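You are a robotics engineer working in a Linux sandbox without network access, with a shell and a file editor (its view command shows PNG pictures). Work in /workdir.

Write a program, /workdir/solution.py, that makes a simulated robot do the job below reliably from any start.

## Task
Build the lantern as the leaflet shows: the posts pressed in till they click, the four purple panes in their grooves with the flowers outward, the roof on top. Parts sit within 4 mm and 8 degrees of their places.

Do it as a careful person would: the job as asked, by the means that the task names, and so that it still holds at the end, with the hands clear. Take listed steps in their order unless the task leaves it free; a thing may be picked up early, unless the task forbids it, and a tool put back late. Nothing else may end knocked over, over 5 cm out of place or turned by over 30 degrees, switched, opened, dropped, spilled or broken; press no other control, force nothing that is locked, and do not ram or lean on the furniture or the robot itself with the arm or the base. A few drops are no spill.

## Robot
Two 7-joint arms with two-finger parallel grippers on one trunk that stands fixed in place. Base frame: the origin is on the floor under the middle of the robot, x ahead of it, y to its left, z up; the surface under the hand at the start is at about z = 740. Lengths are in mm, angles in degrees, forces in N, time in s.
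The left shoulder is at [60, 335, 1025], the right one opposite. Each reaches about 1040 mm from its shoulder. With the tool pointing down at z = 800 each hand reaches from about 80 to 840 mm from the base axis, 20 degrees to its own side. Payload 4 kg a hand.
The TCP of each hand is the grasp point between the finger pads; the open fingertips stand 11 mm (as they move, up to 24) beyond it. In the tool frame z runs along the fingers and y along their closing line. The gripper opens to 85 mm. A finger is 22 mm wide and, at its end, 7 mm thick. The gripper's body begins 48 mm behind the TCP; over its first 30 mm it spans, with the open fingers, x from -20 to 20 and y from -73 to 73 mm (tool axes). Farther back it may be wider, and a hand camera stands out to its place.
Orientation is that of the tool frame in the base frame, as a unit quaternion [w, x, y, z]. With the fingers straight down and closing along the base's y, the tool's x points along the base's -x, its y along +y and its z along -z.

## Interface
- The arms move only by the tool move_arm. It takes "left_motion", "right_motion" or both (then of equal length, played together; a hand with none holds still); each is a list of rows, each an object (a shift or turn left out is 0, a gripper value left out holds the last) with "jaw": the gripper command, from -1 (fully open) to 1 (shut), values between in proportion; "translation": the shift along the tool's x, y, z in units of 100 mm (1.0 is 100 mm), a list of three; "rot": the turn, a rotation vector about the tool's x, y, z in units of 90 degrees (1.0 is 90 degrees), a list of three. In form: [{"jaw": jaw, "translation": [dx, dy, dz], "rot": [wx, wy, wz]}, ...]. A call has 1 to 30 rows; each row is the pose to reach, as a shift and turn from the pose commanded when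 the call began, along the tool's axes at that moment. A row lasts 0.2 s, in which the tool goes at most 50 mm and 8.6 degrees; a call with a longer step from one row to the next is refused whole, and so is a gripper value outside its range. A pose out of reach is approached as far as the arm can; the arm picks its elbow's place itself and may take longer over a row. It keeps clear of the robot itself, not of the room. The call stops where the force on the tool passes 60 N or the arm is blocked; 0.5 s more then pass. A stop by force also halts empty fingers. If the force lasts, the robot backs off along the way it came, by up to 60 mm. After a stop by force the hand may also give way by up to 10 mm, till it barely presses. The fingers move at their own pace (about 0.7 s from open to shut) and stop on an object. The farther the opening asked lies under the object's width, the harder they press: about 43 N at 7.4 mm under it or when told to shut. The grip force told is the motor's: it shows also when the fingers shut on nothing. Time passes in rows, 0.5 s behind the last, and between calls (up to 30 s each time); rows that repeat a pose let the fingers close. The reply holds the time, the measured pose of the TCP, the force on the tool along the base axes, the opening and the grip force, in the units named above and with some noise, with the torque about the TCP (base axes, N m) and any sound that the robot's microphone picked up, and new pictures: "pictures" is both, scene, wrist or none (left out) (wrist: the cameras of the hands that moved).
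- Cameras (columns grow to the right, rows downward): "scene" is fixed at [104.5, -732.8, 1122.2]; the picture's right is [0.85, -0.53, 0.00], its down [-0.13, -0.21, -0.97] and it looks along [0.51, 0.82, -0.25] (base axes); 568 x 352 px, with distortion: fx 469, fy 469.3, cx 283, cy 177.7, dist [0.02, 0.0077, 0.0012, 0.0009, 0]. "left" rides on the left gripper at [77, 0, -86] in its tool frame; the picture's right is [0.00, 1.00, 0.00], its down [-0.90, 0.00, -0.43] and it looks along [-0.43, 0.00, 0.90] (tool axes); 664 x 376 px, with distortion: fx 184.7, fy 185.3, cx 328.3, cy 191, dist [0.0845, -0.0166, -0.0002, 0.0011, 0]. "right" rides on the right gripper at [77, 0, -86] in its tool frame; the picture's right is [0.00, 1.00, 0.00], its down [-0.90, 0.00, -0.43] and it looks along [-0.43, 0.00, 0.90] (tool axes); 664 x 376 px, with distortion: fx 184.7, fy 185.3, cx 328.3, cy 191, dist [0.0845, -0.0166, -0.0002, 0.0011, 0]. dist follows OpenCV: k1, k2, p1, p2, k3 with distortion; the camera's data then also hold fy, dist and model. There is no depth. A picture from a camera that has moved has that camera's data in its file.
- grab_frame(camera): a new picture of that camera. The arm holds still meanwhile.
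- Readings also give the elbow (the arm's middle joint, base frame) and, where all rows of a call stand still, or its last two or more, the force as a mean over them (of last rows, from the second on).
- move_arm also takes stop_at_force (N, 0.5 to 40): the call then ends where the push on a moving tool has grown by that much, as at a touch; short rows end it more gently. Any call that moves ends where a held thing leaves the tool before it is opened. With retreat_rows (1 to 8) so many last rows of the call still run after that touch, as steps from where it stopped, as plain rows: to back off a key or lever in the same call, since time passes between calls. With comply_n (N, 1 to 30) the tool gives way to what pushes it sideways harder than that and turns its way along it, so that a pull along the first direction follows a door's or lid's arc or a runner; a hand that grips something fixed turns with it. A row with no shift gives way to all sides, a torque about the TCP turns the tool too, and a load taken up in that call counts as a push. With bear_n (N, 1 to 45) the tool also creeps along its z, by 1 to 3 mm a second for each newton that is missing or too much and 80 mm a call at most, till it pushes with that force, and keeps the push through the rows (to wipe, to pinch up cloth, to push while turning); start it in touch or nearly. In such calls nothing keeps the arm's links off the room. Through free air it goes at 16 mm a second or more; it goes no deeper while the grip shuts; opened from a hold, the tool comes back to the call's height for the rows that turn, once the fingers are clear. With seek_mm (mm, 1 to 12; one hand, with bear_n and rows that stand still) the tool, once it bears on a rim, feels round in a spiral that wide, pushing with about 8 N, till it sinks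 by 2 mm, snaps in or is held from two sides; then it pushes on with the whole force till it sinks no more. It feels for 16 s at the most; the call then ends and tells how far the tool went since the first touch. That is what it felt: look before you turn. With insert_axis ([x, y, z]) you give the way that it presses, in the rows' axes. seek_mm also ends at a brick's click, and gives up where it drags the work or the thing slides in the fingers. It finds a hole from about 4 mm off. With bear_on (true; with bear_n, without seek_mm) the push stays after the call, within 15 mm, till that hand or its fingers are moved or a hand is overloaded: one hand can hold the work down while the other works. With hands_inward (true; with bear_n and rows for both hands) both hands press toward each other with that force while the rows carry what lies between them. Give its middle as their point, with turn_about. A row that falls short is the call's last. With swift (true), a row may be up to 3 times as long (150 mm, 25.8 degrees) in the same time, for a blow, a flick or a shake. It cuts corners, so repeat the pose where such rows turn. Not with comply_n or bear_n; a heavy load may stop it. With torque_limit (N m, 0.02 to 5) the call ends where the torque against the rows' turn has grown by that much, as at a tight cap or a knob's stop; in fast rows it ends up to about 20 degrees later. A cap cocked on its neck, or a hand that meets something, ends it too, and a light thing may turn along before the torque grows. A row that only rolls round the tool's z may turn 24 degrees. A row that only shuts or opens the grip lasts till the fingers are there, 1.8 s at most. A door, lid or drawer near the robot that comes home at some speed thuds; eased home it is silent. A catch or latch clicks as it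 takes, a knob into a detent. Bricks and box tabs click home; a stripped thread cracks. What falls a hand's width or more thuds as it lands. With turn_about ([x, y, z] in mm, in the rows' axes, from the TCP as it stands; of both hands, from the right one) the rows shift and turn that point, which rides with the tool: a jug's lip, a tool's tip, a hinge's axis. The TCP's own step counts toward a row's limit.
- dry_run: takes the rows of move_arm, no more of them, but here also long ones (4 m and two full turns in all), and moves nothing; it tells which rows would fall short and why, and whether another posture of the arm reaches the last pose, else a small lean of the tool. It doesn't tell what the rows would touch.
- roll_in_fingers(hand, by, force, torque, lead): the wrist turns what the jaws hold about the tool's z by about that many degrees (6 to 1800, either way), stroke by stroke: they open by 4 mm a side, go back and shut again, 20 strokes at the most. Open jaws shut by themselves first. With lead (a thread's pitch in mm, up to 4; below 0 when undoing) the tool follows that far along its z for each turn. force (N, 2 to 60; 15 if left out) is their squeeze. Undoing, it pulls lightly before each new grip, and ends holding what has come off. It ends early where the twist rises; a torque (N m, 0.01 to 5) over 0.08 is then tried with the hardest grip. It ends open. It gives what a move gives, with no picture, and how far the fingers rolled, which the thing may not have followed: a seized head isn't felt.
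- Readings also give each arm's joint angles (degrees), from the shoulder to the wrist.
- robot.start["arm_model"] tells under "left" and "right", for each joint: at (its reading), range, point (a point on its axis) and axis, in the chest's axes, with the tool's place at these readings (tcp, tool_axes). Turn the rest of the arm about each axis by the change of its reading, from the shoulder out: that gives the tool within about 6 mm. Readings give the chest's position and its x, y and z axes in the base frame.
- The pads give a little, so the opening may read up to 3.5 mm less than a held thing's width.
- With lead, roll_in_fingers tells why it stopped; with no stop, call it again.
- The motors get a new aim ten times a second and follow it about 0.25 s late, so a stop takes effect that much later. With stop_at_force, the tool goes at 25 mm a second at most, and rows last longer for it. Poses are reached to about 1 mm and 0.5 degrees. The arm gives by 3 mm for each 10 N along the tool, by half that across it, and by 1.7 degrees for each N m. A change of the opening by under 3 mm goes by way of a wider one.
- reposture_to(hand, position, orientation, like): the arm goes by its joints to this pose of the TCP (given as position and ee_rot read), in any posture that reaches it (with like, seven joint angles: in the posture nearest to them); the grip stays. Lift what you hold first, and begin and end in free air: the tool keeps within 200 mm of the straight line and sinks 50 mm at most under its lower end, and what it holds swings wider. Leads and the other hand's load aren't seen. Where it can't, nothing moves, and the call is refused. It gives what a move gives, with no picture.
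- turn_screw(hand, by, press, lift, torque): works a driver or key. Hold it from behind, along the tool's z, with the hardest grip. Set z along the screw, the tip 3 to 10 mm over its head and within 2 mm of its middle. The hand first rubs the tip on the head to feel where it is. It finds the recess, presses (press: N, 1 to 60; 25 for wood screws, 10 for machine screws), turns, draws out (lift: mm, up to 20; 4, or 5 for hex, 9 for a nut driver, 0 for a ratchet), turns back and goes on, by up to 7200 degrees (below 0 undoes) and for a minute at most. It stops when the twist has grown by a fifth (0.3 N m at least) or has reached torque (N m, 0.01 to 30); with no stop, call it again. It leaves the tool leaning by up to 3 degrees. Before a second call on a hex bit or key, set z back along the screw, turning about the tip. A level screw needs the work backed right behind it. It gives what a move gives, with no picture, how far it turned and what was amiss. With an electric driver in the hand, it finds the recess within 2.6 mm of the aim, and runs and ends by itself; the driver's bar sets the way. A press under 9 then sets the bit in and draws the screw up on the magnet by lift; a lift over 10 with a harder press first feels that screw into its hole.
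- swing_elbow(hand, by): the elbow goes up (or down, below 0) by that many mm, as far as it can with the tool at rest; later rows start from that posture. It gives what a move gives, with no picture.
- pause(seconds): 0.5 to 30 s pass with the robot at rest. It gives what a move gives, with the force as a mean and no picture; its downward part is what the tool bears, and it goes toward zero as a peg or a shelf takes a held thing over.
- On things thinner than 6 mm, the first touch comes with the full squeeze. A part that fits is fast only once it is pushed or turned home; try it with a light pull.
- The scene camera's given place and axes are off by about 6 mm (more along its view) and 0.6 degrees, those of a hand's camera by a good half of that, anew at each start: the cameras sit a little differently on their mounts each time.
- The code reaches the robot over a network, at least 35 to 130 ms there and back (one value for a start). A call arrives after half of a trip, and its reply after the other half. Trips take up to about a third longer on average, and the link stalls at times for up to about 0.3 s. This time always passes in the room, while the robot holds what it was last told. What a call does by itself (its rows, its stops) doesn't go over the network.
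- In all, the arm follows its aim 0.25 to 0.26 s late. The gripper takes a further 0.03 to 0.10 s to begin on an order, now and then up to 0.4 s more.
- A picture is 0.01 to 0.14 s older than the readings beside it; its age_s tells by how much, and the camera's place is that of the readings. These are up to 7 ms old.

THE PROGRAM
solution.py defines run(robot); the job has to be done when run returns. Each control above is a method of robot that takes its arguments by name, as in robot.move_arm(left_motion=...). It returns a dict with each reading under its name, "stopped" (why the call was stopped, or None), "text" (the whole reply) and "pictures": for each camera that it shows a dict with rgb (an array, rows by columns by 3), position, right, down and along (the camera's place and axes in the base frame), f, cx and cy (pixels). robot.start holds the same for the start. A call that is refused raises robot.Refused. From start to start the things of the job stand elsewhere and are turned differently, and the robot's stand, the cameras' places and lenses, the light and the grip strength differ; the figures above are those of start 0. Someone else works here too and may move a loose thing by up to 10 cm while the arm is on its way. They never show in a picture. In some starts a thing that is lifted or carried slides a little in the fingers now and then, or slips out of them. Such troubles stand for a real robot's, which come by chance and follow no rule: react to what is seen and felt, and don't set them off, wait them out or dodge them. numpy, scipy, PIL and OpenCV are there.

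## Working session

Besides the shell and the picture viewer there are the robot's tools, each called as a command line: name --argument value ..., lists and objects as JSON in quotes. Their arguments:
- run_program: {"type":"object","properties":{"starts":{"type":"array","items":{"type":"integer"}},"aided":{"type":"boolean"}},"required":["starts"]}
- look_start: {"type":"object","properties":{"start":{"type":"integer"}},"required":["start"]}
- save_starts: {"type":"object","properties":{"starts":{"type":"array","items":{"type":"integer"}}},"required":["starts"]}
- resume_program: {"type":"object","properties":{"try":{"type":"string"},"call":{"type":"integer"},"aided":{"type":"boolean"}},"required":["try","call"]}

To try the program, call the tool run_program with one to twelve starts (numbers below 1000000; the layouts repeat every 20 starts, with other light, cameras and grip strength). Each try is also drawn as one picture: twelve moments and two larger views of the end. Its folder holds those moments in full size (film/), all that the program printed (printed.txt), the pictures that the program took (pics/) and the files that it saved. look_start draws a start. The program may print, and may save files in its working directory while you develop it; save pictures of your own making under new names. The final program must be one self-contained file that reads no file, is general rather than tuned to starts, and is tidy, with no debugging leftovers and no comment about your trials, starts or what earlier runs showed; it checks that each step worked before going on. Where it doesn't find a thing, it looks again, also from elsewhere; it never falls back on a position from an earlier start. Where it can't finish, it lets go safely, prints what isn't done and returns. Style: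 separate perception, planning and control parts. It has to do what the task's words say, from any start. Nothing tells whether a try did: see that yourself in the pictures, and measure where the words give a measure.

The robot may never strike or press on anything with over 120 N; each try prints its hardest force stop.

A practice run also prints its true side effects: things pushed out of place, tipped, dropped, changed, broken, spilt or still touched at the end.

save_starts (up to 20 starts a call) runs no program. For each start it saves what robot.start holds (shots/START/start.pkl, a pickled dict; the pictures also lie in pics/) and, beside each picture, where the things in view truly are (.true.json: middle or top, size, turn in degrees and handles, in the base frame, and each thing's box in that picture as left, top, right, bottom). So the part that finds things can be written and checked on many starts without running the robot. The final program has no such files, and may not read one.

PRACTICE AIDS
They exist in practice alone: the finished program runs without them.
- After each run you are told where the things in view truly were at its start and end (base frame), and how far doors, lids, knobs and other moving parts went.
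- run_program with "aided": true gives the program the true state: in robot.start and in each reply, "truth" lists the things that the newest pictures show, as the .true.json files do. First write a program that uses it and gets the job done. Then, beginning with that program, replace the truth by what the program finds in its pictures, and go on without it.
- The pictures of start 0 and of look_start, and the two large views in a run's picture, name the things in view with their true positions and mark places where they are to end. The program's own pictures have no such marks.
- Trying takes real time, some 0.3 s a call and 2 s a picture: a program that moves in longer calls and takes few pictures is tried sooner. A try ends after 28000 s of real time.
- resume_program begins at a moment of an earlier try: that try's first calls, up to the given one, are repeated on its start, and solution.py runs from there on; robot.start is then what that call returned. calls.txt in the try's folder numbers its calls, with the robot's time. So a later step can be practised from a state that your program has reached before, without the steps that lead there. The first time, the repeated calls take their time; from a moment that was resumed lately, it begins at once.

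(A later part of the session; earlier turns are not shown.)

View /workdir/v/a.png

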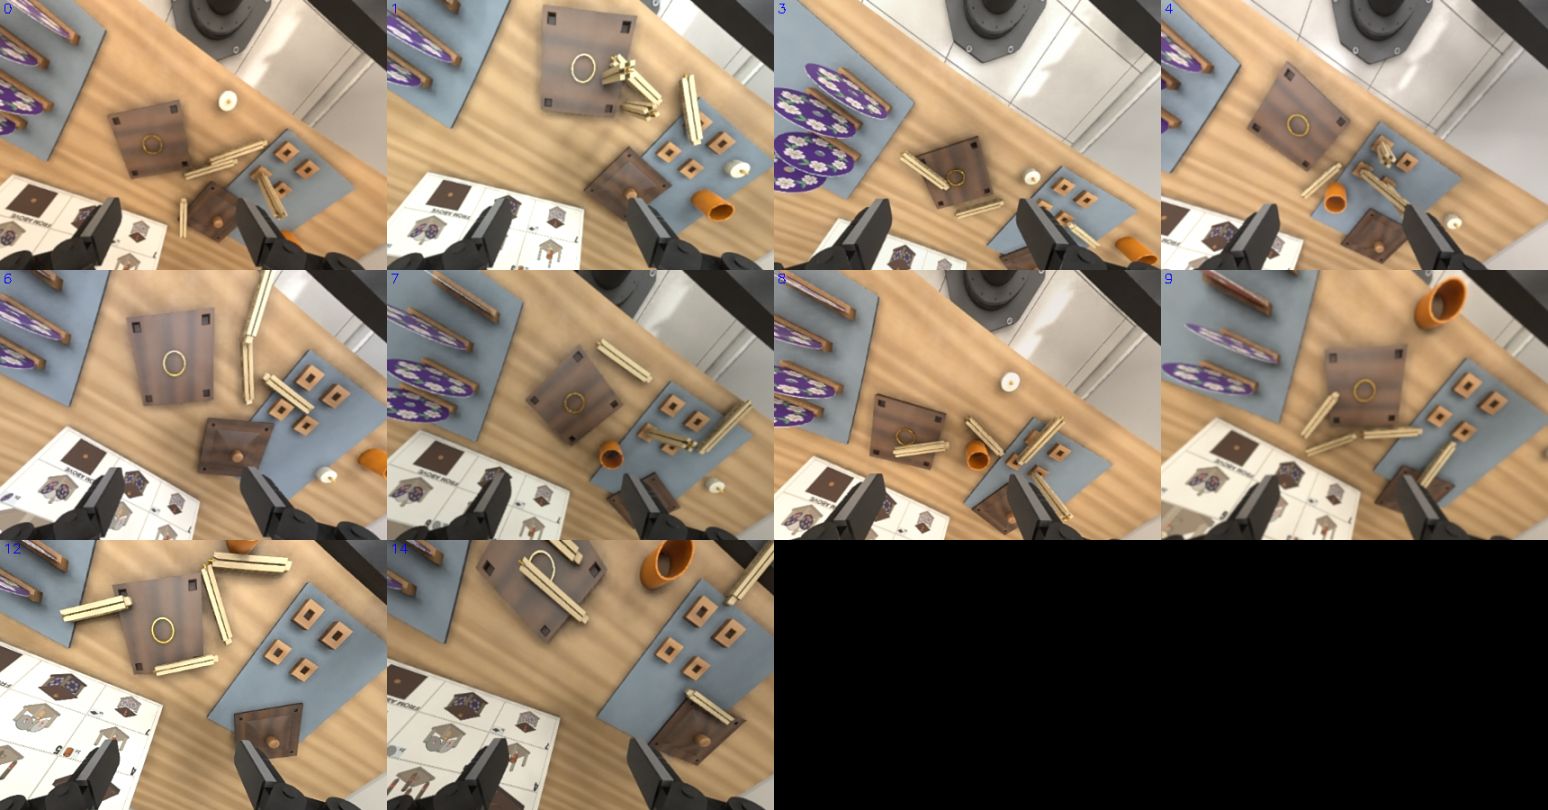

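```bash
cd /workdir; wc -l src/*.py; cat src/a_head.py src/b_see.py
```

```text
  170 src/a_head.py
  416 src/b_see.py
  103 src/c2_scene.py
  155 src/c_find.py
  215 src/d_plan.py
  139 src/e_ctl.py
  238 src/f_job.py
 1436 total
"""Builds the lantern: posts, candle, shade, panes and roof, in the leaflet's order.

Lengths are in mm, angles in degrees, forces in N. The file has five parts:
geometry, the kit's dimensions, perception, planning and control; the job at
its end strings them together.
"""
import itertools
from collections import namedtuple

import cv2
import numpy as np
from scipy import ndimage
from scipy.optimize import least_squares
from scipy.spatial.transform import Rotation

# =============================================================================
# Geometry
# =============================================================================

X, Y, Z = np.eye(3)


def unit(v):
    v = np.asarray(v, float)
    return v / np.maximum(np.linalg.norm(v, axis=-1, keepdims=True), 1e-9)


def rotation(vector):
    return Rotation.from_rotvec(vector, degrees=True).as_matrix()


def rotation_vector(matrix):
    return Rotation.from_matrix(matrix).as_rotvec(degrees=True)


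def heading(v):
    return float(np.degrees(np.arctan2(v[1], v[0])))


def direction(angle):
    return rotation(angle * Z) @ X


def angle_between(a, b):
    return float(np.degrees(np.arccos(np.clip(unit(a) @ unit(b), -1, 1))))


def wrap(angle, period=360.0):
    return (angle + period / 2) % period - period / 2


class Pose:
    """A rigid placement: `a @ b` composes, `a(points)` maps points."""

    def __init__(self, t=(0, 0, 0), R=None):
        self.t = np.array(t, float)
        self.R = np.eye(3) if R is None else R

    def __matmul__(self, other):
        return Pose(self(other.t), self.R @ other.R)

    def __call__(self, points):
        return np.asarray(points, float) @ self.R.T + self.t

    def inverse(self):
        return Pose(-self.R.T @ self.t, self.R.T)

    def shifted(self, offset):
        return Pose(self.t + offset, self.R)

    def nudged(self, step):
        """Shifted by step[:3] and turned by step[3:], in its own axes."""
        return self @ Pose(step[:3], rotation(step[3:]))

    def distance(self, other):
        return float(np.linalg.norm(self.t - other.t))

    def angle(self, other):
        return float(np.linalg.norm(rotation_vector(self.R.T @ other.R)))

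    @property
    def yaw(self):
        return heading(self.R[:, 0])

    @property
    def tilt(self):
        return angle_between(self.R[:, 2], Z)


def upright(position, yaw=0.0):
    return Pose(position, rotation(yaw * Z))


def turn(vector):
    return Pose(R=rotation(vector))


def grid_in_box(low, high, step):
    axes = [np.linspace(a, b, max(2, int(np.ceil((b - a) / step)) + 1)) for a, b in zip(low, high)]
    return np.stack(np.meshgrid(*axes), -1).reshape(-1, 3)


def box_blocks(low, high, eye, points):
    """Which sight lines from the eye to the points pass through the box."""
    ray = points - eye
    ray = np.where(np.abs(ray) < 1e-9, 1e-9, ray)
    a, b = (np.asarray(low) - eye) / ray, (np.asarray(high) - eye) / ray
    enter, leave = np.minimum(a, b).max(-1), np.maximum(a, b).min(-1)
    return (enter < leave) & (enter < 1) & (leave > 0)


# =============================================================================
# Dimensions
# =============================================================================

TABLE_Z = 740.0
BOARD_HEIGHT, BOARD_HALF = 8.0, (130.0, 160.0)

# Base: origin in the middle of its top face.
PLATE_HALF, BASE_HEIGHT = 80.0, 18.0
SOCKET_OFFSET, SOCKET_HALF = 64.7, 7.5
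RING_RADIUS, RING_HEIGHT = 21.2, 5.0

# Post: origin in the middle of its top face, under the pin.
POST_HALF, POST_BODY, TENON_HALF, TENON_LENGTH = 9.0, 123.5, 5.0, 11.0
PIN_RADIUS, PIN_HEIGHT = 3.0, 8.5
MOUTH_HALF, MOUTH_DEPTH, CORE_HALF = 3.2, 8.0, 4.0
POST_TOP_IN_HOLDER, HOLDER_HALF = 144.5, 15.0

# Candle, shade and roof: origin in the middle of the underside.
CANDLE_RADIUS, CANDLE_FOOT, CANDLE_HEIGHT = 18.2, 2.0, 21.7
FLAME_RADIUS, FLAME_HALF_HEIGHT, FLAME_TOP = 3.8, 8.6, 39.6
SHADE_RADIUS, SHADE_RIM, SHADE_BORE, SHADE_HEIGHT = 25.8, 25.0, 23.5, 60.0
ROOF_THICKNESS, ROOF_HOLE_HALF = 6.0, 3.7
KNOB_RADIUS, KNOB_FOOT, KNOB_SHOULDER, KNOB_TOP = 12.4, 20.0, 42.0, 46.0

# Pane: origin in its middle, y out of the flowered face.
PANE_RADIUS, PANE_THICKNESS, PANE_HOLE = 60.0, 1.2, 7.5
PANE_MIDDLE_IN_HOLDER = 72.0

# Hand, in the tool frame.
FULL_OPENING = 85.0
DOWN = np.diag([-1.0, 1.0, -1.0])
CAMERA_PLACE = np.array([76.9, 0.0, -86.3])
CAMERA_AXES = rotation(-25.5 * Y) @ np.column_stack([Y, -X, Z])


def fingertip(opening):
    """How far the fingertips stand beyond the TCP; they swing on 57 mm links."""
    return 24.3 - 57.0 + np.sqrt(57.0 ** 2 - (min(opening, FULL_OPENING) / 2 - 5.4) ** 2)


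def finger_boxes(opening):
    """Boxes round the pads, links and palm."""
    half, tip = opening / 2, fingertip(opening)
    boxes = [((-21, -46, -80), (21, 46, -46))]
    for x, inner, outer, back, front in ((11.5, 0, 8, 18, -0.5), (11.5, 0, 15, 40, 16),
                                         (20, -4, 30, 72, 36)):
        for side in (-1, 1):
            y = sorted((side * max(half + inner, 0), side * (half + outer)))
            boxes.append(((-x, y[0], tip - back), (x, y[1], tip - front)))
    return boxes


def hand_boxes(opening):
    """The fingers with the knuckles, wrist and camera behind them."""
    return finger_boxes(opening) + [((-20, -73, -80), (20, 73, -48)),
                                    ((-62, -45, -200), (45, 45, -76)),
                                    ((30, -25, -200), (105, 25, -72))]


# =============================================================================
# Perception: views
# =============================================================================

# Colours as ranges of log(red/green), log(blue/green) and log(green), less the table's own.
COLOURS = {"wood": ((-.12, -.10, -.7), (.13, .07, .6)), "brown": ((-.11, .07, -1.3), (.11, .27, .12)),
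           "amber": ((.14, -3, -2), (.9, .08, .4)), "brass": ((-.15, -2, -.9), (.17, -.16, .5)),
           "white": ((-.30, .05, .12), (-.07, .4, 1)), "slate": ((-.40, .20, -.8), (-.16, .45, .15)),
           "purple": ((-.10, .50, -2.5), (.70, 2, .1)), "red": ((.50, .10, -2.5), (2.5, .60, .1))}
COLOUR_SOFTNESS = np.array([.04, .04, .15])

Shape = namedtuple("Shape", "name edges boxes")
Part = namedtuple("Part", "shape pose")


def tones(rgb):
    red, green, blue = np.moveaxis(np.log(np.maximum(rgb, 0) + 8), -1, 0)
    return np.stack([red - green, blue - green, green], -1)


def hidden(eye, points, parts):
    """Which points the parts hide from the eye."""
    blocked = np.zeros(len(points), bool)
    for shape, pose in parts:
        inverse = pose.inverse()
        local_eye, local = inverse(eye), inverse(points)
        for low, high in shape.boxes:
            blocked |= box_blocks(np.subtract(low, 1), np.add(high, 1), local_eye, local)
    return blocked


class Camera:
    """What is learnt about a hand's camera: its mount's error and how the table looks to it."""

    def __init__(self):
        self.error = np.zeros(6)
        self.table_tone = np.zeros(3)

    def learn_table(self, views):
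        points = grid_in_box((350, -500, TABLE_Z), (750, 600, TABLE_Z), 10)
        seen = np.vstack([tones(v.sample(v.project(points)[None])[0][v.shows(points)]) for v in views])
        warmth = seen[:, 0] - seen[:, 1]
        wood = seen[(warmth > .3) & (warmth < 1.1) & (seen[:, 0] < .45) & (seen[:, 1] < -.1)]
        if len(wood):
            self.table_tone = np.median(wood[wood[:, 2] > np.median(wood[:, 2]) - .3], 0)


class View:
    """A picture of a hand's camera, with the tool's pose and opening at that time."""

    def __init__(self, picture, tcp, opening, camera):
        self.rgb = np.asarray(picture["rgb"], np.float32)
        self.focal = np.array([picture["f"], picture.get("fy", picture["f"])])
        self.centre = np.array([picture["cx"], picture["cy"]])
        self.distortion = np.asarray(picture.get("dist", np.zeros(5)), float)
        axes = np.column_stack([picture[k] for k in ("right", "down", "along")])
        self.tool = Pose(tcp, Rotation.from_matrix(axes).as_matrix() @ CAMERA_AXES.T)
        self.fingers = Part(Shape("fingers", None, finger_boxes(opening)), self.tool)
        self.camera = camera

    def eye(self, error=None):
        error = self.camera.error if error is None else error
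        return self.tool @ Pose(CAMERA_PLACE, CAMERA_AXES).nudged(error)

    def project(self, points, error=None):
        q = self.eye(error).inverse()(points)
        x, y = (np.clip(q[..., k] / np.maximum(q[..., 2], 1.0), -1.9, 1.9) for k in (0, 1))
        k1, k2, p1, p2, k3 = self.distortion
        r2 = x * x + y * y
        gain = 1 + r2 * (k1 + r2 * (k2 + r2 * k3))
        bent = np.stack([x * gain + 2 * p1 * x * y + p2 * (r2 + 2 * x * x),
                         y * gain + 2 * p2 * x * y + p1 * (r2 + 2 * y * y)], -1)
        return bent * self.focal + self.centre

    def shows(self, points, covers=()):
        """Which points lie in the picture, hidden neither by the fingers nor by the covers."""
        eye, pixels = self.eye(), self.project(points)
        seen = np.all((pixels > 4) & (pixels < np.array(self.rgb.shape[1::-1]) - 5), -1)
        seen &= (points - eye.t) @ eye.R[:, 2] > 20
        return seen & ~hidden(eye.t, points, [self.fingers, *covers])

    def sample(self, pixels):
        pixels = pixels.astype(np.float32)
        return cv2.remap(self.rgb, pixels[..., 0], pixels[..., 1], cv2.INTER_CUBIC,
                         borderMode=cv2.BORDER_REPLICATE)

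    def likeness(self, rgb, colours):
        """How well pixel values match any of the named colours, from 0 to 1."""
        tone, best = tones(rgb) - self.camera.table_tone, 0
        for low, high in (COLOURS[name] for name in colours.split()):
            inside = np.minimum(tone - low, high - tone) / COLOUR_SOFTNESS + .5
            best = np.maximum(best, np.clip(inside, 0, 1).prod(-1))
        return np.float32(best)

    def open_area(self, covers=()):
        """A mask of the picture without the fingers and the covers."""
        mask = np.ones(self.rgb.shape[:2], np.float32)
        for shape, pose in [self.fingers, *covers]:
            for low, high in shape.boxes:
                outline = cv2.convexHull(np.int32(self.project(pose(grid_in_box(low, high, 30)))))
                cv2.fillConvexPoly(mask, outline, 0)
        return mask


# =============================================================================
# Perception: what each part's edges look like
# =============================================================================

# An edge is a step from inside to outside in a mix of the colours, or a thin line.
DARK, BRIGHT, WHITE, AMBER, ANY_STEP, DARK_LINE, BRIGHT_LINE = range(7)
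EDGE_COLOURS = np.array([[0, 1, 0], [-.5, -.5, 0], [0, -.3, -.7], [-.3, 0, .8], [0, 0, 0],
                         [.5, .5, 0], [-.5, -.5, 0]], np.float32)

Edges = namedtuple("Edges", "points tangents outward kinds")


def join(pieces):
    return Edges(*(np.concatenate(values) for values in zip(*pieces)))


def segment(a, b, outward, kind, step=3.0):
    a, b = np.array(a, float), np.array(b, float)
    count = max(2, int(np.linalg.norm(b - a) / step))
    points = a + np.outer((np.arange(count) + .5) / count, b - a)
    return Edges(points, np.tile(unit(b - a), (count, 1)), np.tile(unit(outward), (count, 1)),
                 np.full(count, kind))


def circle(radius, z, kind, step=3.0, keep=None):
    angles = np.linspace(0, 2 * np.pi, int(2 * np.pi * radius / step), endpoint=False)
    radial = np.column_stack([np.cos(angles), np.sin(angles), 0 * angles])
    if keep is not None:
        radial = radial[keep(radial)]
    return Edges(radial * radius + z * Z, np.cross(Z, radial), radial, np.full(len(radial), kind))


def sides():
    """The outward and lengthwise directions of a square's four sides."""
    return [(direction(90 * k), direction(90 * k + 90)) for k in range(4)]


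def square(middle, half, kind, step=3.0):
    return [segment(middle + half * out - .75 * half * along, middle + half * out + .75 * half * along,
                    out, kind, step) for out, along in sides()]


def prism_outline(eye, half, bottom, top, kind, step=3.0, ends=(-1, 1)):
    """The silhouette of a square prism about the z axis."""
    pieces = []
    for out, along in sides():
        facing = eye @ out > half
        for end in ends:
            z = top if end > 0 else bottom
            if facing != (end * (eye[2] - z) > 0):
                middle, reach = half * out + z * Z, .92 * half * along
                pieces.append(segment(middle - reach, middle + reach, out + end * Z, kind, step))
        if facing != (eye @ along > half) and top - bottom > 30:
            corner = half * (out + along)
            pieces.append(segment(corner + bottom * Z, corner + top * Z, out + along, kind, step))
    return pieces


def cylinder_outline(eye, radius, bottom, top, kind, step=2.5, ends=(-1, 1)):
    """The silhouette of a cylinder about the z axis."""
    pieces = []
    for end in ends:
        z = top if end > 0 else bottom
        cap_facing = end * (eye[2] - z) > 0
        arc = circle(radius, z, kind, step, lambda radial: (radial @ eye > radius) != cap_facing)
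        pieces.append(arc._replace(outward=arc.outward + end * Z))
    distance = np.hypot(eye[0], eye[1])
    if distance > radius + 15:
        for side in (-1, 1):
            out = direction(heading(eye) + side * np.degrees(np.arccos(radius / distance)))
            pieces.append(segment(radius * out + bottom * Z, radius * out + top * Z, out, kind, step))
    return pieces


def ellipsoid_outline(eye, middle, half_axes, kind, count=24):
    """The silhouette of a small ellipsoid."""
    sight = unit((eye - middle) / half_axes)
    first = unit(np.cross(sight, X + .3 * Y))
    angles = np.linspace(0, 2 * np.pi, count, endpoint=False)
    radial = np.outer(np.cos(angles), first) + np.outer(np.sin(angles), np.cross(sight, first))
    return Edges(middle + radial * half_axes, unit(np.cross(sight, radial) * half_axes),
                 unit(radial * half_axes), np.full(count, kind))


def corners():
    return [SOCKET_OFFSET * (out + along) for out, along in sides()]


def base_edges(eye):
    pieces = prism_outline(eye, PLATE_HALF, -BASE_HEIGHT, 0, DARK)
    for corner in corners():
        pieces += square(corner, SOCKET_HALF, DARK)
    return join(pieces)


def post_edges(eye):
    pieces = prism_outline(eye, POST_HALF, -POST_BODY, 0, ANY_STEP, 4.0, ends=(-1,))
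    pieces += cylinder_outline(eye, PIN_RADIUS, 1, PIN_HEIGHT - 3.5, AMBER, 1.0, ends=())
    for out, along in sides():
        if unit(eye + POST_BODY / 2 * Z) @ out > .15:
            face = POST_HALF * out
            pieces.append(segment(face - (MOUTH_DEPTH + 3) * Z, face - (POST_BODY - 3) * Z,
                                  along, DARK_LINE, 4.0))
        for side in (-1, 1) if eye[2] > 20 and unit(eye) @ out > -.25 else ():
            lip = side * MOUTH_HALF * along
            pieces.append(segment(lip + (CORE_HALF + .5) * out, lip + (POST_HALF - 1) * out,
                                  -side * along, BRIGHT, .8))
    return join(pieces)


def candle_edges(eye):
    pieces = cylinder_outline(eye, CANDLE_RADIUS, CANDLE_FOOT, CANDLE_HEIGHT, WHITE, 2.0)
    pieces.append(circle(CANDLE_RADIUS, CANDLE_HEIGHT, ANY_STEP, 2.0, lambda radial: radial @ eye > CANDLE_RADIUS))
    pieces.append(ellipsoid_outline(eye, (FLAME_TOP - FLAME_HALF_HEIGHT) * Z,
                                    np.array([FLAME_RADIUS, FLAME_RADIUS, FLAME_HALF_HEIGHT]), AMBER))
    return join(pieces)


def shade_edges(eye):
    pieces = cylinder_outline(eye, SHADE_RADIUS, 0, SHADE_HEIGHT, AMBER, ends=(-1,))
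    pieces.append(circle(SHADE_RIM, SHADE_HEIGHT, BRIGHT_LINE))
    pieces.append(circle(SHADE_BORE, SHADE_HEIGHT, DARK))
    return join(pieces)


def roof_edges(eye):
    pieces = prism_outline(eye, PLATE_HALF, 0, ROOF_THICKNESS, DARK)
    pieces += cylinder_outline(eye, KNOB_RADIUS, KNOB_FOOT + 8, KNOB_SHOULDER, BRIGHT, ends=(1,))
    for corner in corners():
        pieces += square(corner + ROOF_THICKNESS * Z, ROOF_HOLE_HALF, ANY_STEP, 2.5)
    return join(pieces)


def pane_edges(eye):
    face = np.sign(eye[1]) * PANE_THICKNESS / 2
    rim = circle(PANE_RADIUS - .3, face, DARK)
    stand_up = rotation(-90 * X)
    return Edges(*(values @ stand_up.T for values in rim[:3]), rim.kinds)


def column(half, bottom, top):
    return (-half, -half, bottom), (half, half, top)


def disc_boxes(radius, half_thickness):
    return [((-radius * np.cos(a), -half_thickness, -radius * np.sin(b)),
             (radius * np.cos(a), half_thickness, radius * np.sin(b)))
            for a, b in itertools.pairwise(np.linspace(0, np.pi / 2, 5))]


BASE = Shape("base", base_edges, [column(PLATE_HALF, -BASE_HEIGHT, -2)])
POST = Shape("post", post_edges, [column(POST_HALF, -POST_BODY, 0), column(PIN_RADIUS, 0, PIN_HEIGHT),
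                                  column(TENON_HALF, -POST_BODY - TENON_LENGTH, -POST_BODY)])
CANDLE = Shape("candle", candle_edges, [column(CANDLE_RADIUS, 0, CANDLE_HEIGHT), column(4, 0, FLAME_TOP)])
SHADE = Shape("shade", shade_edges, [column(SHADE_RADIUS, 0, SHADE_HEIGHT)])
PANE = Shape("pane", pane_edges, disc_boxes(PANE_RADIUS, 1.5))
ROOF = Shape("roof", roof_edges, [column(PLATE_HALF, 0, ROOF_THICKNESS), column(40, 0, KNOB_FOOT - 6),
                                  column(KNOB_RADIUS, 0, KNOB_TOP)])
HOLDER = Shape("holder", None, [column(HOLDER_HALF, -POST_TOP_IN_HOLDER, -POST_BODY)])


def placed_edges(part, eye):
    """A part's edges in the frame that its pose is given in."""
    own, R = part.shape.edges(part.pose.inverse()(eye)), part.pose.R
    return Edges(part.pose(own.points), own.tangents @ R.T, own.outward @ R.T, own.kinds)


def frame_edges(built):
    """The edges of the base with its posts, less what the built parts hide of each other."""
    def edges(eye):
        pieces = []
        for part in [Part(BASE, Pose())] + [p for p in built if p.shape is POST]:
            own = placed_edges(part, eye)
            seen = ~hidden(eye, own.points, [p for p in built if p is not part])
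            pieces.append(Edges(*(values[seen] for values in own)))
        return join(pieces)
    return edges


# =============================================================================
# Perception: fitting a part's edges to pictures
# =============================================================================

Fit = namedtuple("Fit", "pose support probes")
EDGE_THRESHOLD = .05
PROFILE_STEP = .5


class Probe:
    """The edge strength across each visible model edge of a part in one view."""

    def __init__(self, view, model, pose, reach, covers):
        edges = model(pose.inverse()(view.eye().t))
        world = pose(edges.points)
        seen = view.shows(world, covers)
        self.view, self.points, kinds, world = view, edges.points[seen], edges.kinds[seen], world[seen]
        self.pixels = view.project(world)
        along = unit(view.project(pose(self.points + .3 * edges.tangents[seen])) - self.pixels)
        outward = view.project(pose(self.points + .3 * edges.outward[seen])) - self.pixels
        across = np.column_stack([along[:, 1], -along[:, 0]])
        self.across = across * np.where(np.sum(across * outward, 1) < 0, -1, 1)[:, None]
        self.offsets = np.arange(-reach, reach + .01, PROFILE_STEP)
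        self.strength = np.zeros((len(world), len(self.offsets)))
        if len(world):
            self.strength = self._measure(along, kinds, reach)

    def _measure(self, along, kinds, reach):
        steps = np.arange(-reach - 2, reach + 2.01, PROFILE_STEP)
        line = self.pixels[:, None] + self.across[:, None] * steps[None, :, None]
        colour = sum(self.view.sample(line + k * along[:, None]) for k in (-1, 0, 1)) / 3
        mixed = np.einsum("nsc,nc->ns", colour, EDGE_COLOURS[kinds])
        step = mixed[:, 6:-2] - mixed[:, 2:-6]
        any_step = np.linalg.norm(colour[:, 6:-2] - colour[:, 2:-6], axis=2) * .6
        thin = (mixed[:, 8:] + mixed[:, :-8]) / 2 - mixed[:, 4:-4] - .3 * abs(mixed[:, 8:] - mixed[:, :-8])
        kind = kinds[:, None]
        response = np.where(kind == ANY_STEP, any_step, np.where(kind >= DARK_LINE, thin, step))
        return response / (colour.mean((1, 2))[:, None] + 30)

    def moved(self, pose, error=None):
        """How far each edge lies across from where it was probed, were the part at pose."""
        return np.sum((self.view.project(pose(self.points), error) - self.pixels) * self.across, 1)

    def peaks(self):
        """The offset of the best edge near the middle of each profile, and whether there is one."""
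        s = self.strength
        inner, rows = s[:, 1:-1], np.arange(len(s))
        is_peak = (inner >= s[:, :-2]) & (inner > s[:, 2:]) & (inner > EDGE_THRESHOLD)
        k = np.argmax(is_peak * inner / (1 + (self.offsets[1:-1] / 1.5) ** 2), 1) + 1
        a, b, c = s[rows, k - 1], s[rows, k], s[rows, k + 1]
        fraction = np.clip((a - c) / np.minimum(a - 2 * b + c, -1e-9) / 2, -1, 1)
        return self.offsets[k] + PROFILE_STEP * fraction, is_peak.any(1)


def edge_slopes(probes, guess, step):
    """How the edges move in the pictures with each of the pose's six freedoms."""
    return np.column_stack([
        np.concatenate([p.moved(guess.nudged(step + .1 * e)) for p in probes]) / .1 for e in np.eye(6)])


def search_pose(probes, guess, step, spread, random):
    """The nearby step of the pose that puts the most model edges on picture edges."""
    slopes = edge_slopes(probes, guess, step)
    strength = np.vstack([np.clip(p.strength, 0, None) for p in probes])
    strength = strength / (strength + 4 * EDGE_THRESHOLD)
    rows, width = np.arange(len(strength)), strength.shape[1]
    mean, covariance = step, np.diag(spread ** 2)
    for blur in (4, 3, 2, 1.5, 1):
        smooth = np.pad(ndimage.gaussian_filter1d(strength, blur, axis=1), ((0, 0), (1, 1))) * blur ** .5
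        trials = random.multivariate_normal(mean, covariance, 1500, method="cholesky")
        trials[0] = mean
        columns = np.rint((trials - step) @ slopes.T / PROFILE_STEP + (width + 1) / 2).astype(int)
        score = smooth[rows, np.clip(columns, 0, width + 1)].mean(1)
        score -= .002 * np.sum((trials / spread) ** 2, 1)
        best = trials[np.argsort(-score)[:30]]
        mean = best[:5].mean(0)
        covariance = 1.5 * np.cov(best.T) + np.diag((.03 * spread) ** 2)
    return mean


def fit(views, model, guess, spread, covers=(), reach=12):
    """Moves the guess till the model's edges lie on those of the pictures.

    The spread tells how far off the guess may be, along and about its own axes.
    The support is the share of the visible edges that were found in the end.
    """
    spread, step = np.array(spread, float), np.zeros(6)
    probe = lambda pixels: [Probe(v, model, guess.nudged(step), pixels, covers) for v in views]
    if reach:
        probes = probe(reach)
        if sum(len(p.points) for p in probes) < 15:
            return Fit(guess, 0.0, probes)
        step = search_pose(probes, guess, step, spread, np.random.default_rng(0))
    for softness in (1.2, .8, .5, .5):
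        probes = probe(3)
        offsets, found = (np.concatenate(c) for c in zip(*(p.peaks() for p in probes)))
        if len(found) < 15:
            return Fit(guess, 0.0, probes)
        slopes, change = edge_slopes(probes, guess, step), np.zeros(6)
        for _ in range(4):
            weights = found / (1 + ((offsets - slopes @ change) / softness) ** 2)
            change = np.linalg.solve((slopes.T * weights) @ slopes + np.diag(spread ** -2.0),
                                     (slopes.T * weights) @ offsets - step / spread ** 2)
        step = step + change
    return Fit(guess.nudged(step), float(np.mean(found & (abs(offsets - slopes @ change) < 1))), probes)


def calibrate(views, base):
    """Finds the camera's mount and the base's pose together, from views of the base.

    Returns the base's pose and the support that each view gives it.
    """
    camera = views[0].camera
    spread = np.array([20, 20, .05, .01, .01, 10, 3, 3, 6, .4, .4, .4])
    fits = [fit([v], base_edges, base, (6, 6, 4, .3, .3, 3), reach=14) for v in views]
    state = np.r_[np.zeros(6), camera.error]
    probes = [f.probes[0] for f in fits if f.support > .4]
    for _ in range(3 if probes else 0):
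        targets = [p.peaks() for p in probes]

        def misfit(x):
            pose = base.nudged(x[:6])
            return np.concatenate([(p.moved(pose, x[6:]) - offsets)[found]
                                   for p, (offsets, found) in zip(probes, targets)] + [x / spread])

        state = least_squares(misfit, state, loss="soft_l1", f_scale=.4, max_nfev=25).x
        camera.error = state[6:]
        probes = [Probe(v, base_edges, base.nudged(state[:6]), 3, ()) for v in views]
    supports = [np.mean(found & (abs(offsets) < 1)) if len(found) else 0.0
                for offsets, found in (p.peaks() for p in probes)]
    return base.nudged(state[:6]), supports
```

```bash
cd /workdir; cat src/c_find.py src/c2_scene.py
```

```text
# =============================================================================
# Perception: finding parts anywhere on the table
# =============================================================================

CELL = 3.0
WHOLE_TABLE = ((120, -620), (900, 820))


class Chart:
    """The colours that the views show in level slices over a piece of the table."""

    def __init__(self, views, area=WHOLE_TABLE, covers=()):
        self.views = views
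        self.masks = [v.open_area(covers) for v in views]
        xs, ys = (np.arange(low, high, CELL) for low, high in zip(*area))
        self.places = np.stack(np.meshgrid(xs, ys, indexing="ij"), -1)
        self._images, self._slices = {}, {}

    def layers(self, colours, height):
        """For each view, the likeness to the colours at this height, and where it sees at all."""
        if colours not in self._images:
            self._images[colours] = [v.likeness(v.rgb, colours) * m for v, m in zip(self.views, self.masks)]
        points = np.dstack([self.places, np.full(self.places.shape[:2], TABLE_Z + height)])
        maps = [np.float32(v.project(points)) for v in self.views]
        return [np.array([cv2.remap(image, pixels, None, cv2.INTER_LINEAR) for image, pixels in zip(images, maps)])
                for images in (self._images[colours], self.masks)]

    def slice(self, colours, height):
        if (colours, height) not in self._slices:
            likeness, seen = self.layers(colours, height)
            self._slices[colours, height] = (likeness.sum(0) + .03) / (seen.sum(0) + .1)
        return self._slices[colours, height]

    def match(self, template, yaw):
        """The score of the template at each place; it lists weight, colours, height and footprint."""
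        span = np.arange(-36, 37) * CELL
        x, y = np.moveaxis(np.stack(np.meshgrid(span, span, indexing="ij"), -1) @ rotation(yaw * Z)[:2, :2], -1, 0)
        score = 0
        for weight, colours, height, footprint in template:
            kernel = np.float32(footprint(x, y))
            score = score + weight * cv2.filter2D(self.slice(colours, height), -1, kernel / kernel.sum(),
                                                  borderType=cv2.BORDER_CONSTANT)
        return score

    def best_places(self, template, yaws, least, count=8, spacing=18):
        """The score, place and yaw of the template's best matches."""
        scores = np.array([self.match(template, yaw) for yaw in yaws])
        best, found = scores.max(0), []
        while len(found) < count and best.max() > least:
            i, j = np.unravel_index(best.argmax(), best.shape)
            found.append((best[i, j], self.places[i, j], yaws[scores[:, i, j].argmax()]))
            best[np.linalg.norm(self.places - self.places[i, j], axis=2) < spacing] = -1
        return found


def round_patch(inner, outer):
    return lambda x, y: (np.hypot(x, y) >= inner) & (np.hypot(x, y) <= outer)


def square_patch(inner, outer):
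    return lambda x, y: (np.maximum(abs(x), abs(y)) >= inner) & (np.maximum(abs(x), abs(y)) <= outer)


def strip_patch(half_length, half_width):
    return lambda x, y: (abs(x) <= half_length) & (abs(y) <= half_width)


def plate_template(height):
    return [(.8, "brown", height, square_patch(66, 78)), (.2, "brown", height, square_patch(30, 66)),
            (-.8, "brown", height, square_patch(83, 95))]


def chord(height):
    return strip_patch(np.sqrt((PANE_RADIUS - 2) ** 2 - height ** 2), CELL / 2 + .1)


# How to look for a shape: its colour template, the yaws to try, the height of its origin over
# the table, the least score and support, and how far off a match may be.
Search = namedtuple("Search", "template yaws height score support spread")
KNOB_PATCH = KNOB_TOP + 2, round_patch(0, 9)
SEARCHES = {
    BASE.name: Search(plate_template(16) + [(.3, "brass wood white", 22, round_patch(18, 24)),
                                            (-.8, "wood amber", *KNOB_PATCH)],
                      range(0, 90, 5), BASE_HEIGHT, .58, .35, (6, 6, .1, .01, .01, 4)),
    ROOF.name: Search(plate_template(13) + [(.3, "wood amber", *KNOB_PATCH), (-.3, "brown", *KNOB_PATCH)],
                      range(0, 90, 5), 6, .65, .6, (6, 6, 3, 2, 2, 4)),
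    POST.name: Search([(.15, "wood", h, round_patch(0, 6)) for h in (18, 60, 100, 135)]
                      + [(.6, "brass", POST_TOP_IN_HOLDER + 4, round_patch(0, CELL + .1)),
                         (.5, "slate", BOARD_HEIGHT, round_patch(24, 36))],
                      [0], POST_TOP_IN_HOLDER, .7, .6, (3, 3, .3, .1, .1, 15)),
    CANDLE.name: Search([(.7, "white", 24, round_patch(8, 15)),
                         (.3, "wood brass amber", 36, round_patch(0, CELL + .1)),
                         (-1.5, "white purple", 10, round_patch(32, 46))],
                        [0], 4, .42, .6, (4, 4, 4, 10, 10, .01)),
    SHADE.name: Search([(1 / 3, "amber", h, round_patch(0, 22)) for h in (14, 34, 56)]
                       + [(-.3, "amber", 34, round_patch(45, 55))],
                       [0], 4, .35, .55, (5, 5, 4, 6, 6, .01)),
    PANE.name: Search([(weight, colours, PANE_MIDDLE_IN_HOLDER + h, chord(h)) for h in (-36, -18, 10, 36, 52)
                       for weight, colours in ((.2, "purple red"), (-.1, "wood slate"))]
                      + [(-.4, "purple red", PANE_MIDDLE_IN_HOLDER + 66, chord(30))],
                      range(0, 180, 6), PANE_MIDDLE_IN_HOLDER, .1, .58, (5, 4, .5, .7, .01, 4))}


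def around(point, reach):
    return point[:2] - reach, point[:2] + reach


def find_one(views, shape, area, covers):
    search = SEARCHES[shape.name]
    for _, place, yaw in Chart(views, area, covers).best_places(search.template, search.yaws, search.score):
        guess = upright([*place, TABLE_Z + search.height], yaw)
        guess = fit(views, shape.edges, guess, search.spread, covers).pose
        result = fit(views, shape.edges, guess, np.array(search.spread) / 2, covers, reach=6)
        if result.support > search.support:
            return Part(shape, result.pose)
    return None


def find(views, shape, covers=(), count=1):
    """Up to so many parts of the shape; those of a kind stand on one board."""
    parts, area = [], WHOLE_TABLE
    while len(parts) < count:
        part = find_one(views, shape, area, [*covers, *parts])
        if part is None:
            break
        parts.append(part)
        area = around(parts[0].pose.t, 300)
    return parts


def colour_share(views, points, colours, covers=()):
    """The mean likeness to the colours at those of the points that the views show."""
    values = [v.likeness(v.sample(v.project(points)[None])[0], colours)[v.shows(points, covers)] for v in views]
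    values = np.concatenate(values)
    return float(values.mean()) if len(values) > 5 else 0.0


def flower_vote(views, pane, covers=()):
    """Above zero if the pane's y stands out of its purple face, below zero if out of the red one."""
    ring = np.vstack([circle(radius, 0, DARK).points for radius in (14, 55)])
    points, vote = pane(ring @ rotation(90 * X).T), 0.0
    for view in views:
        facing = unit(view.eye().t - pane.t) @ pane.R[:, 1]
        vote += facing * (colour_share([view], points, "purple", covers) - colour_share([view], points, "red", covers))
    return vote


def cluttered_places(views, base):
    """The places round the base where the views show something else than bare table."""
    chart = Chart(views, around(base.t, 330), [Part(BASE, base)])
    places = np.dstack([chart.places, np.full(chart.places.shape[:2], TABLE_Z)])
    under_base = np.abs(base.inverse()(places)[..., :2]).max(-1) < PLATE_HALF + 8
    return places[ndimage.binary_opening((chart.slice("wood", 0) < .4) & ~under_base, iterations=2)]


# =============================================================================
# Perception: keeping track
# =============================================================================

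def resting(part):
    """The part, set level on the table or a board if it stands so nearly."""
    shape, pose = part
    if pose.tilt > 3.5:
        return part
    position = pose.t.copy()
    if shape in (CANDLE, SHADE, ROOF):
        floor = TABLE_Z + BOARD_HEIGHT * (position[2] > TABLE_Z + BOARD_HEIGHT / 2)
        position[2] = floor if abs(position[2] - floor) < 2 else position[2]
    return Part(shape, upright(position, pose.yaw))


def measure_held(view, held):
    """Where a part lies in the fingers now, given how it was gripped; most often it slides straight down."""
    if held.shape is PANE:
        return held
    model, twist = lambda eye: placed_edges(held, eye), float(held.shape is ROOF)
    sunk = fit([view], model, view.tool, (.1, .1, 5, .1, .1, .1 + twist))
    skewed = fit([view], model, view.tool, (4, .2, 5, .3, 6, .3 + 3 * twist))
    dbg('   held', sunk.support, skewed.support, *[np.r_[(view.tool.inverse() @ f.pose).t, rotation_vector((view.tool.inverse() @ f.pose).R)] for f in (sunk, skewed)])
    if skewed.support > max(sunk.support + .25, .6):
        return Part(held.shape, view.tool.inverse() @ skewed.pose @ held.pose)
    change = view.tool.inverse() @ sunk.pose
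    if sunk.support > .5 and abs(change.t[2]) > 3:
        return Part(held.shape, change @ held.pose)
    return held


class Scene:
    """What is known of the table: the lantern so far, in its base's frame, and the loose parts."""

    def __init__(self):
        self.base = None
        self.built = []
        self.loose = []
        self.holders = []

    def lantern(self):
        return [Part(BASE, self.base)] + [Part(shape, self.base @ pose) for shape, pose in self.built]

    def besides(self, part=None):
        return self.lantern() + [p for p in self.loose if p is not part] + self.holders

    def forget(self, part):
        self.loose = [p for p in self.loose if p is not part]

    def take_stock(self, views, shape, count):
        """Replaces what is known of the loose parts of a shape by what the views show."""
        found = find(views, shape, self.lantern(), count)
        self.loose = [p for p in self.loose if p.shape is not shape] + found
        if shape is POST and found:
            self.holders = [Part(HOLDER, p.pose) for p in found]
        dbg('stock', shape.name, *[p.pose for p in found])
        return bool(found)

    def confirm(self, part, views):
        """The loose part as close views show it; None, and forgotten, if they do not."""
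        search, covers = SEARCHES[part.shape.name], self.besides(part)
        covers = [c for c in covers if c.pose.distance(part.pose) > 20]
        result = fit(views, part.shape.edges, part.pose, np.array(search.spread) * .7, covers)
        support = fit(views[-1:], part.shape.edges, result.pose, np.full(6, .01), covers, reach=0).support
        dbg('  confirm', part.shape.name, result.pose, result.support, support)
        self.forget(part)
        if support < .55:
            return None
        pose = result.pose
        if part.shape is PANE and flower_vote(views, pose, covers) < 0:
            pose = pose @ turn(180 * Z)
        self.loose.append(resting(Part(part.shape, pose)))
        return self.loose[-1]

    def track(self, views, covers=()):
        """Updates the lantern's place; tells whether the views show it near the old one."""
        result = fit(views, frame_edges(self.built), self.base, (4, 4, .01, .01, .01, 3), covers)
        dbg('  track', result.pose, result.support, sum(len(p.points) for p in result.probes))
        if result.support > .55:
            self.base = upright(result.pose.t, result.pose.yaw)
        return result.support > .55

    def find_base(self, views, covers=()):
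        """Looks for the lantern anywhere in the views."""
        shape = Shape(BASE.name, frame_edges(self.built), BASE.boxes)
        area = WHOLE_TABLE if self.base is None else around(self.base.t, 260)
        part = find_one(views, shape, area, covers)
        if part is not None:
            yaw = part.pose.yaw if self.base is None else self.base.yaw + wrap(part.pose.yaw - self.base.yaw, 90)
            self.base = upright([*part.pose.t[:2], TABLE_Z + BASE_HEIGHT], yaw)
            dbg('base', self.base)
        return part is not None

    def inspect(self, views, part):
        """Whether the views show the part seated at its place in the lantern."""
        place, round_ = self.base @ part.pose, part.shape in (CANDLE, SHADE)
        covers = [Part(shape, self.base @ pose) for shape, pose in self.built if pose is not part.pose]
        result = fit(views, part.shape.edges, place, (2, 2, 2, 2, .01 if part.shape is PANE else 2, .01 if round_ else 2), covers)
        dbg('  inspect', part.shape.name, place.inverse() @ result.pose, result.support, sum(len(p.points) for p in result.probes))
        return result.support > .5 and result.pose.distance(place) < 3.5 and result.pose.angle(place) < 5
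```

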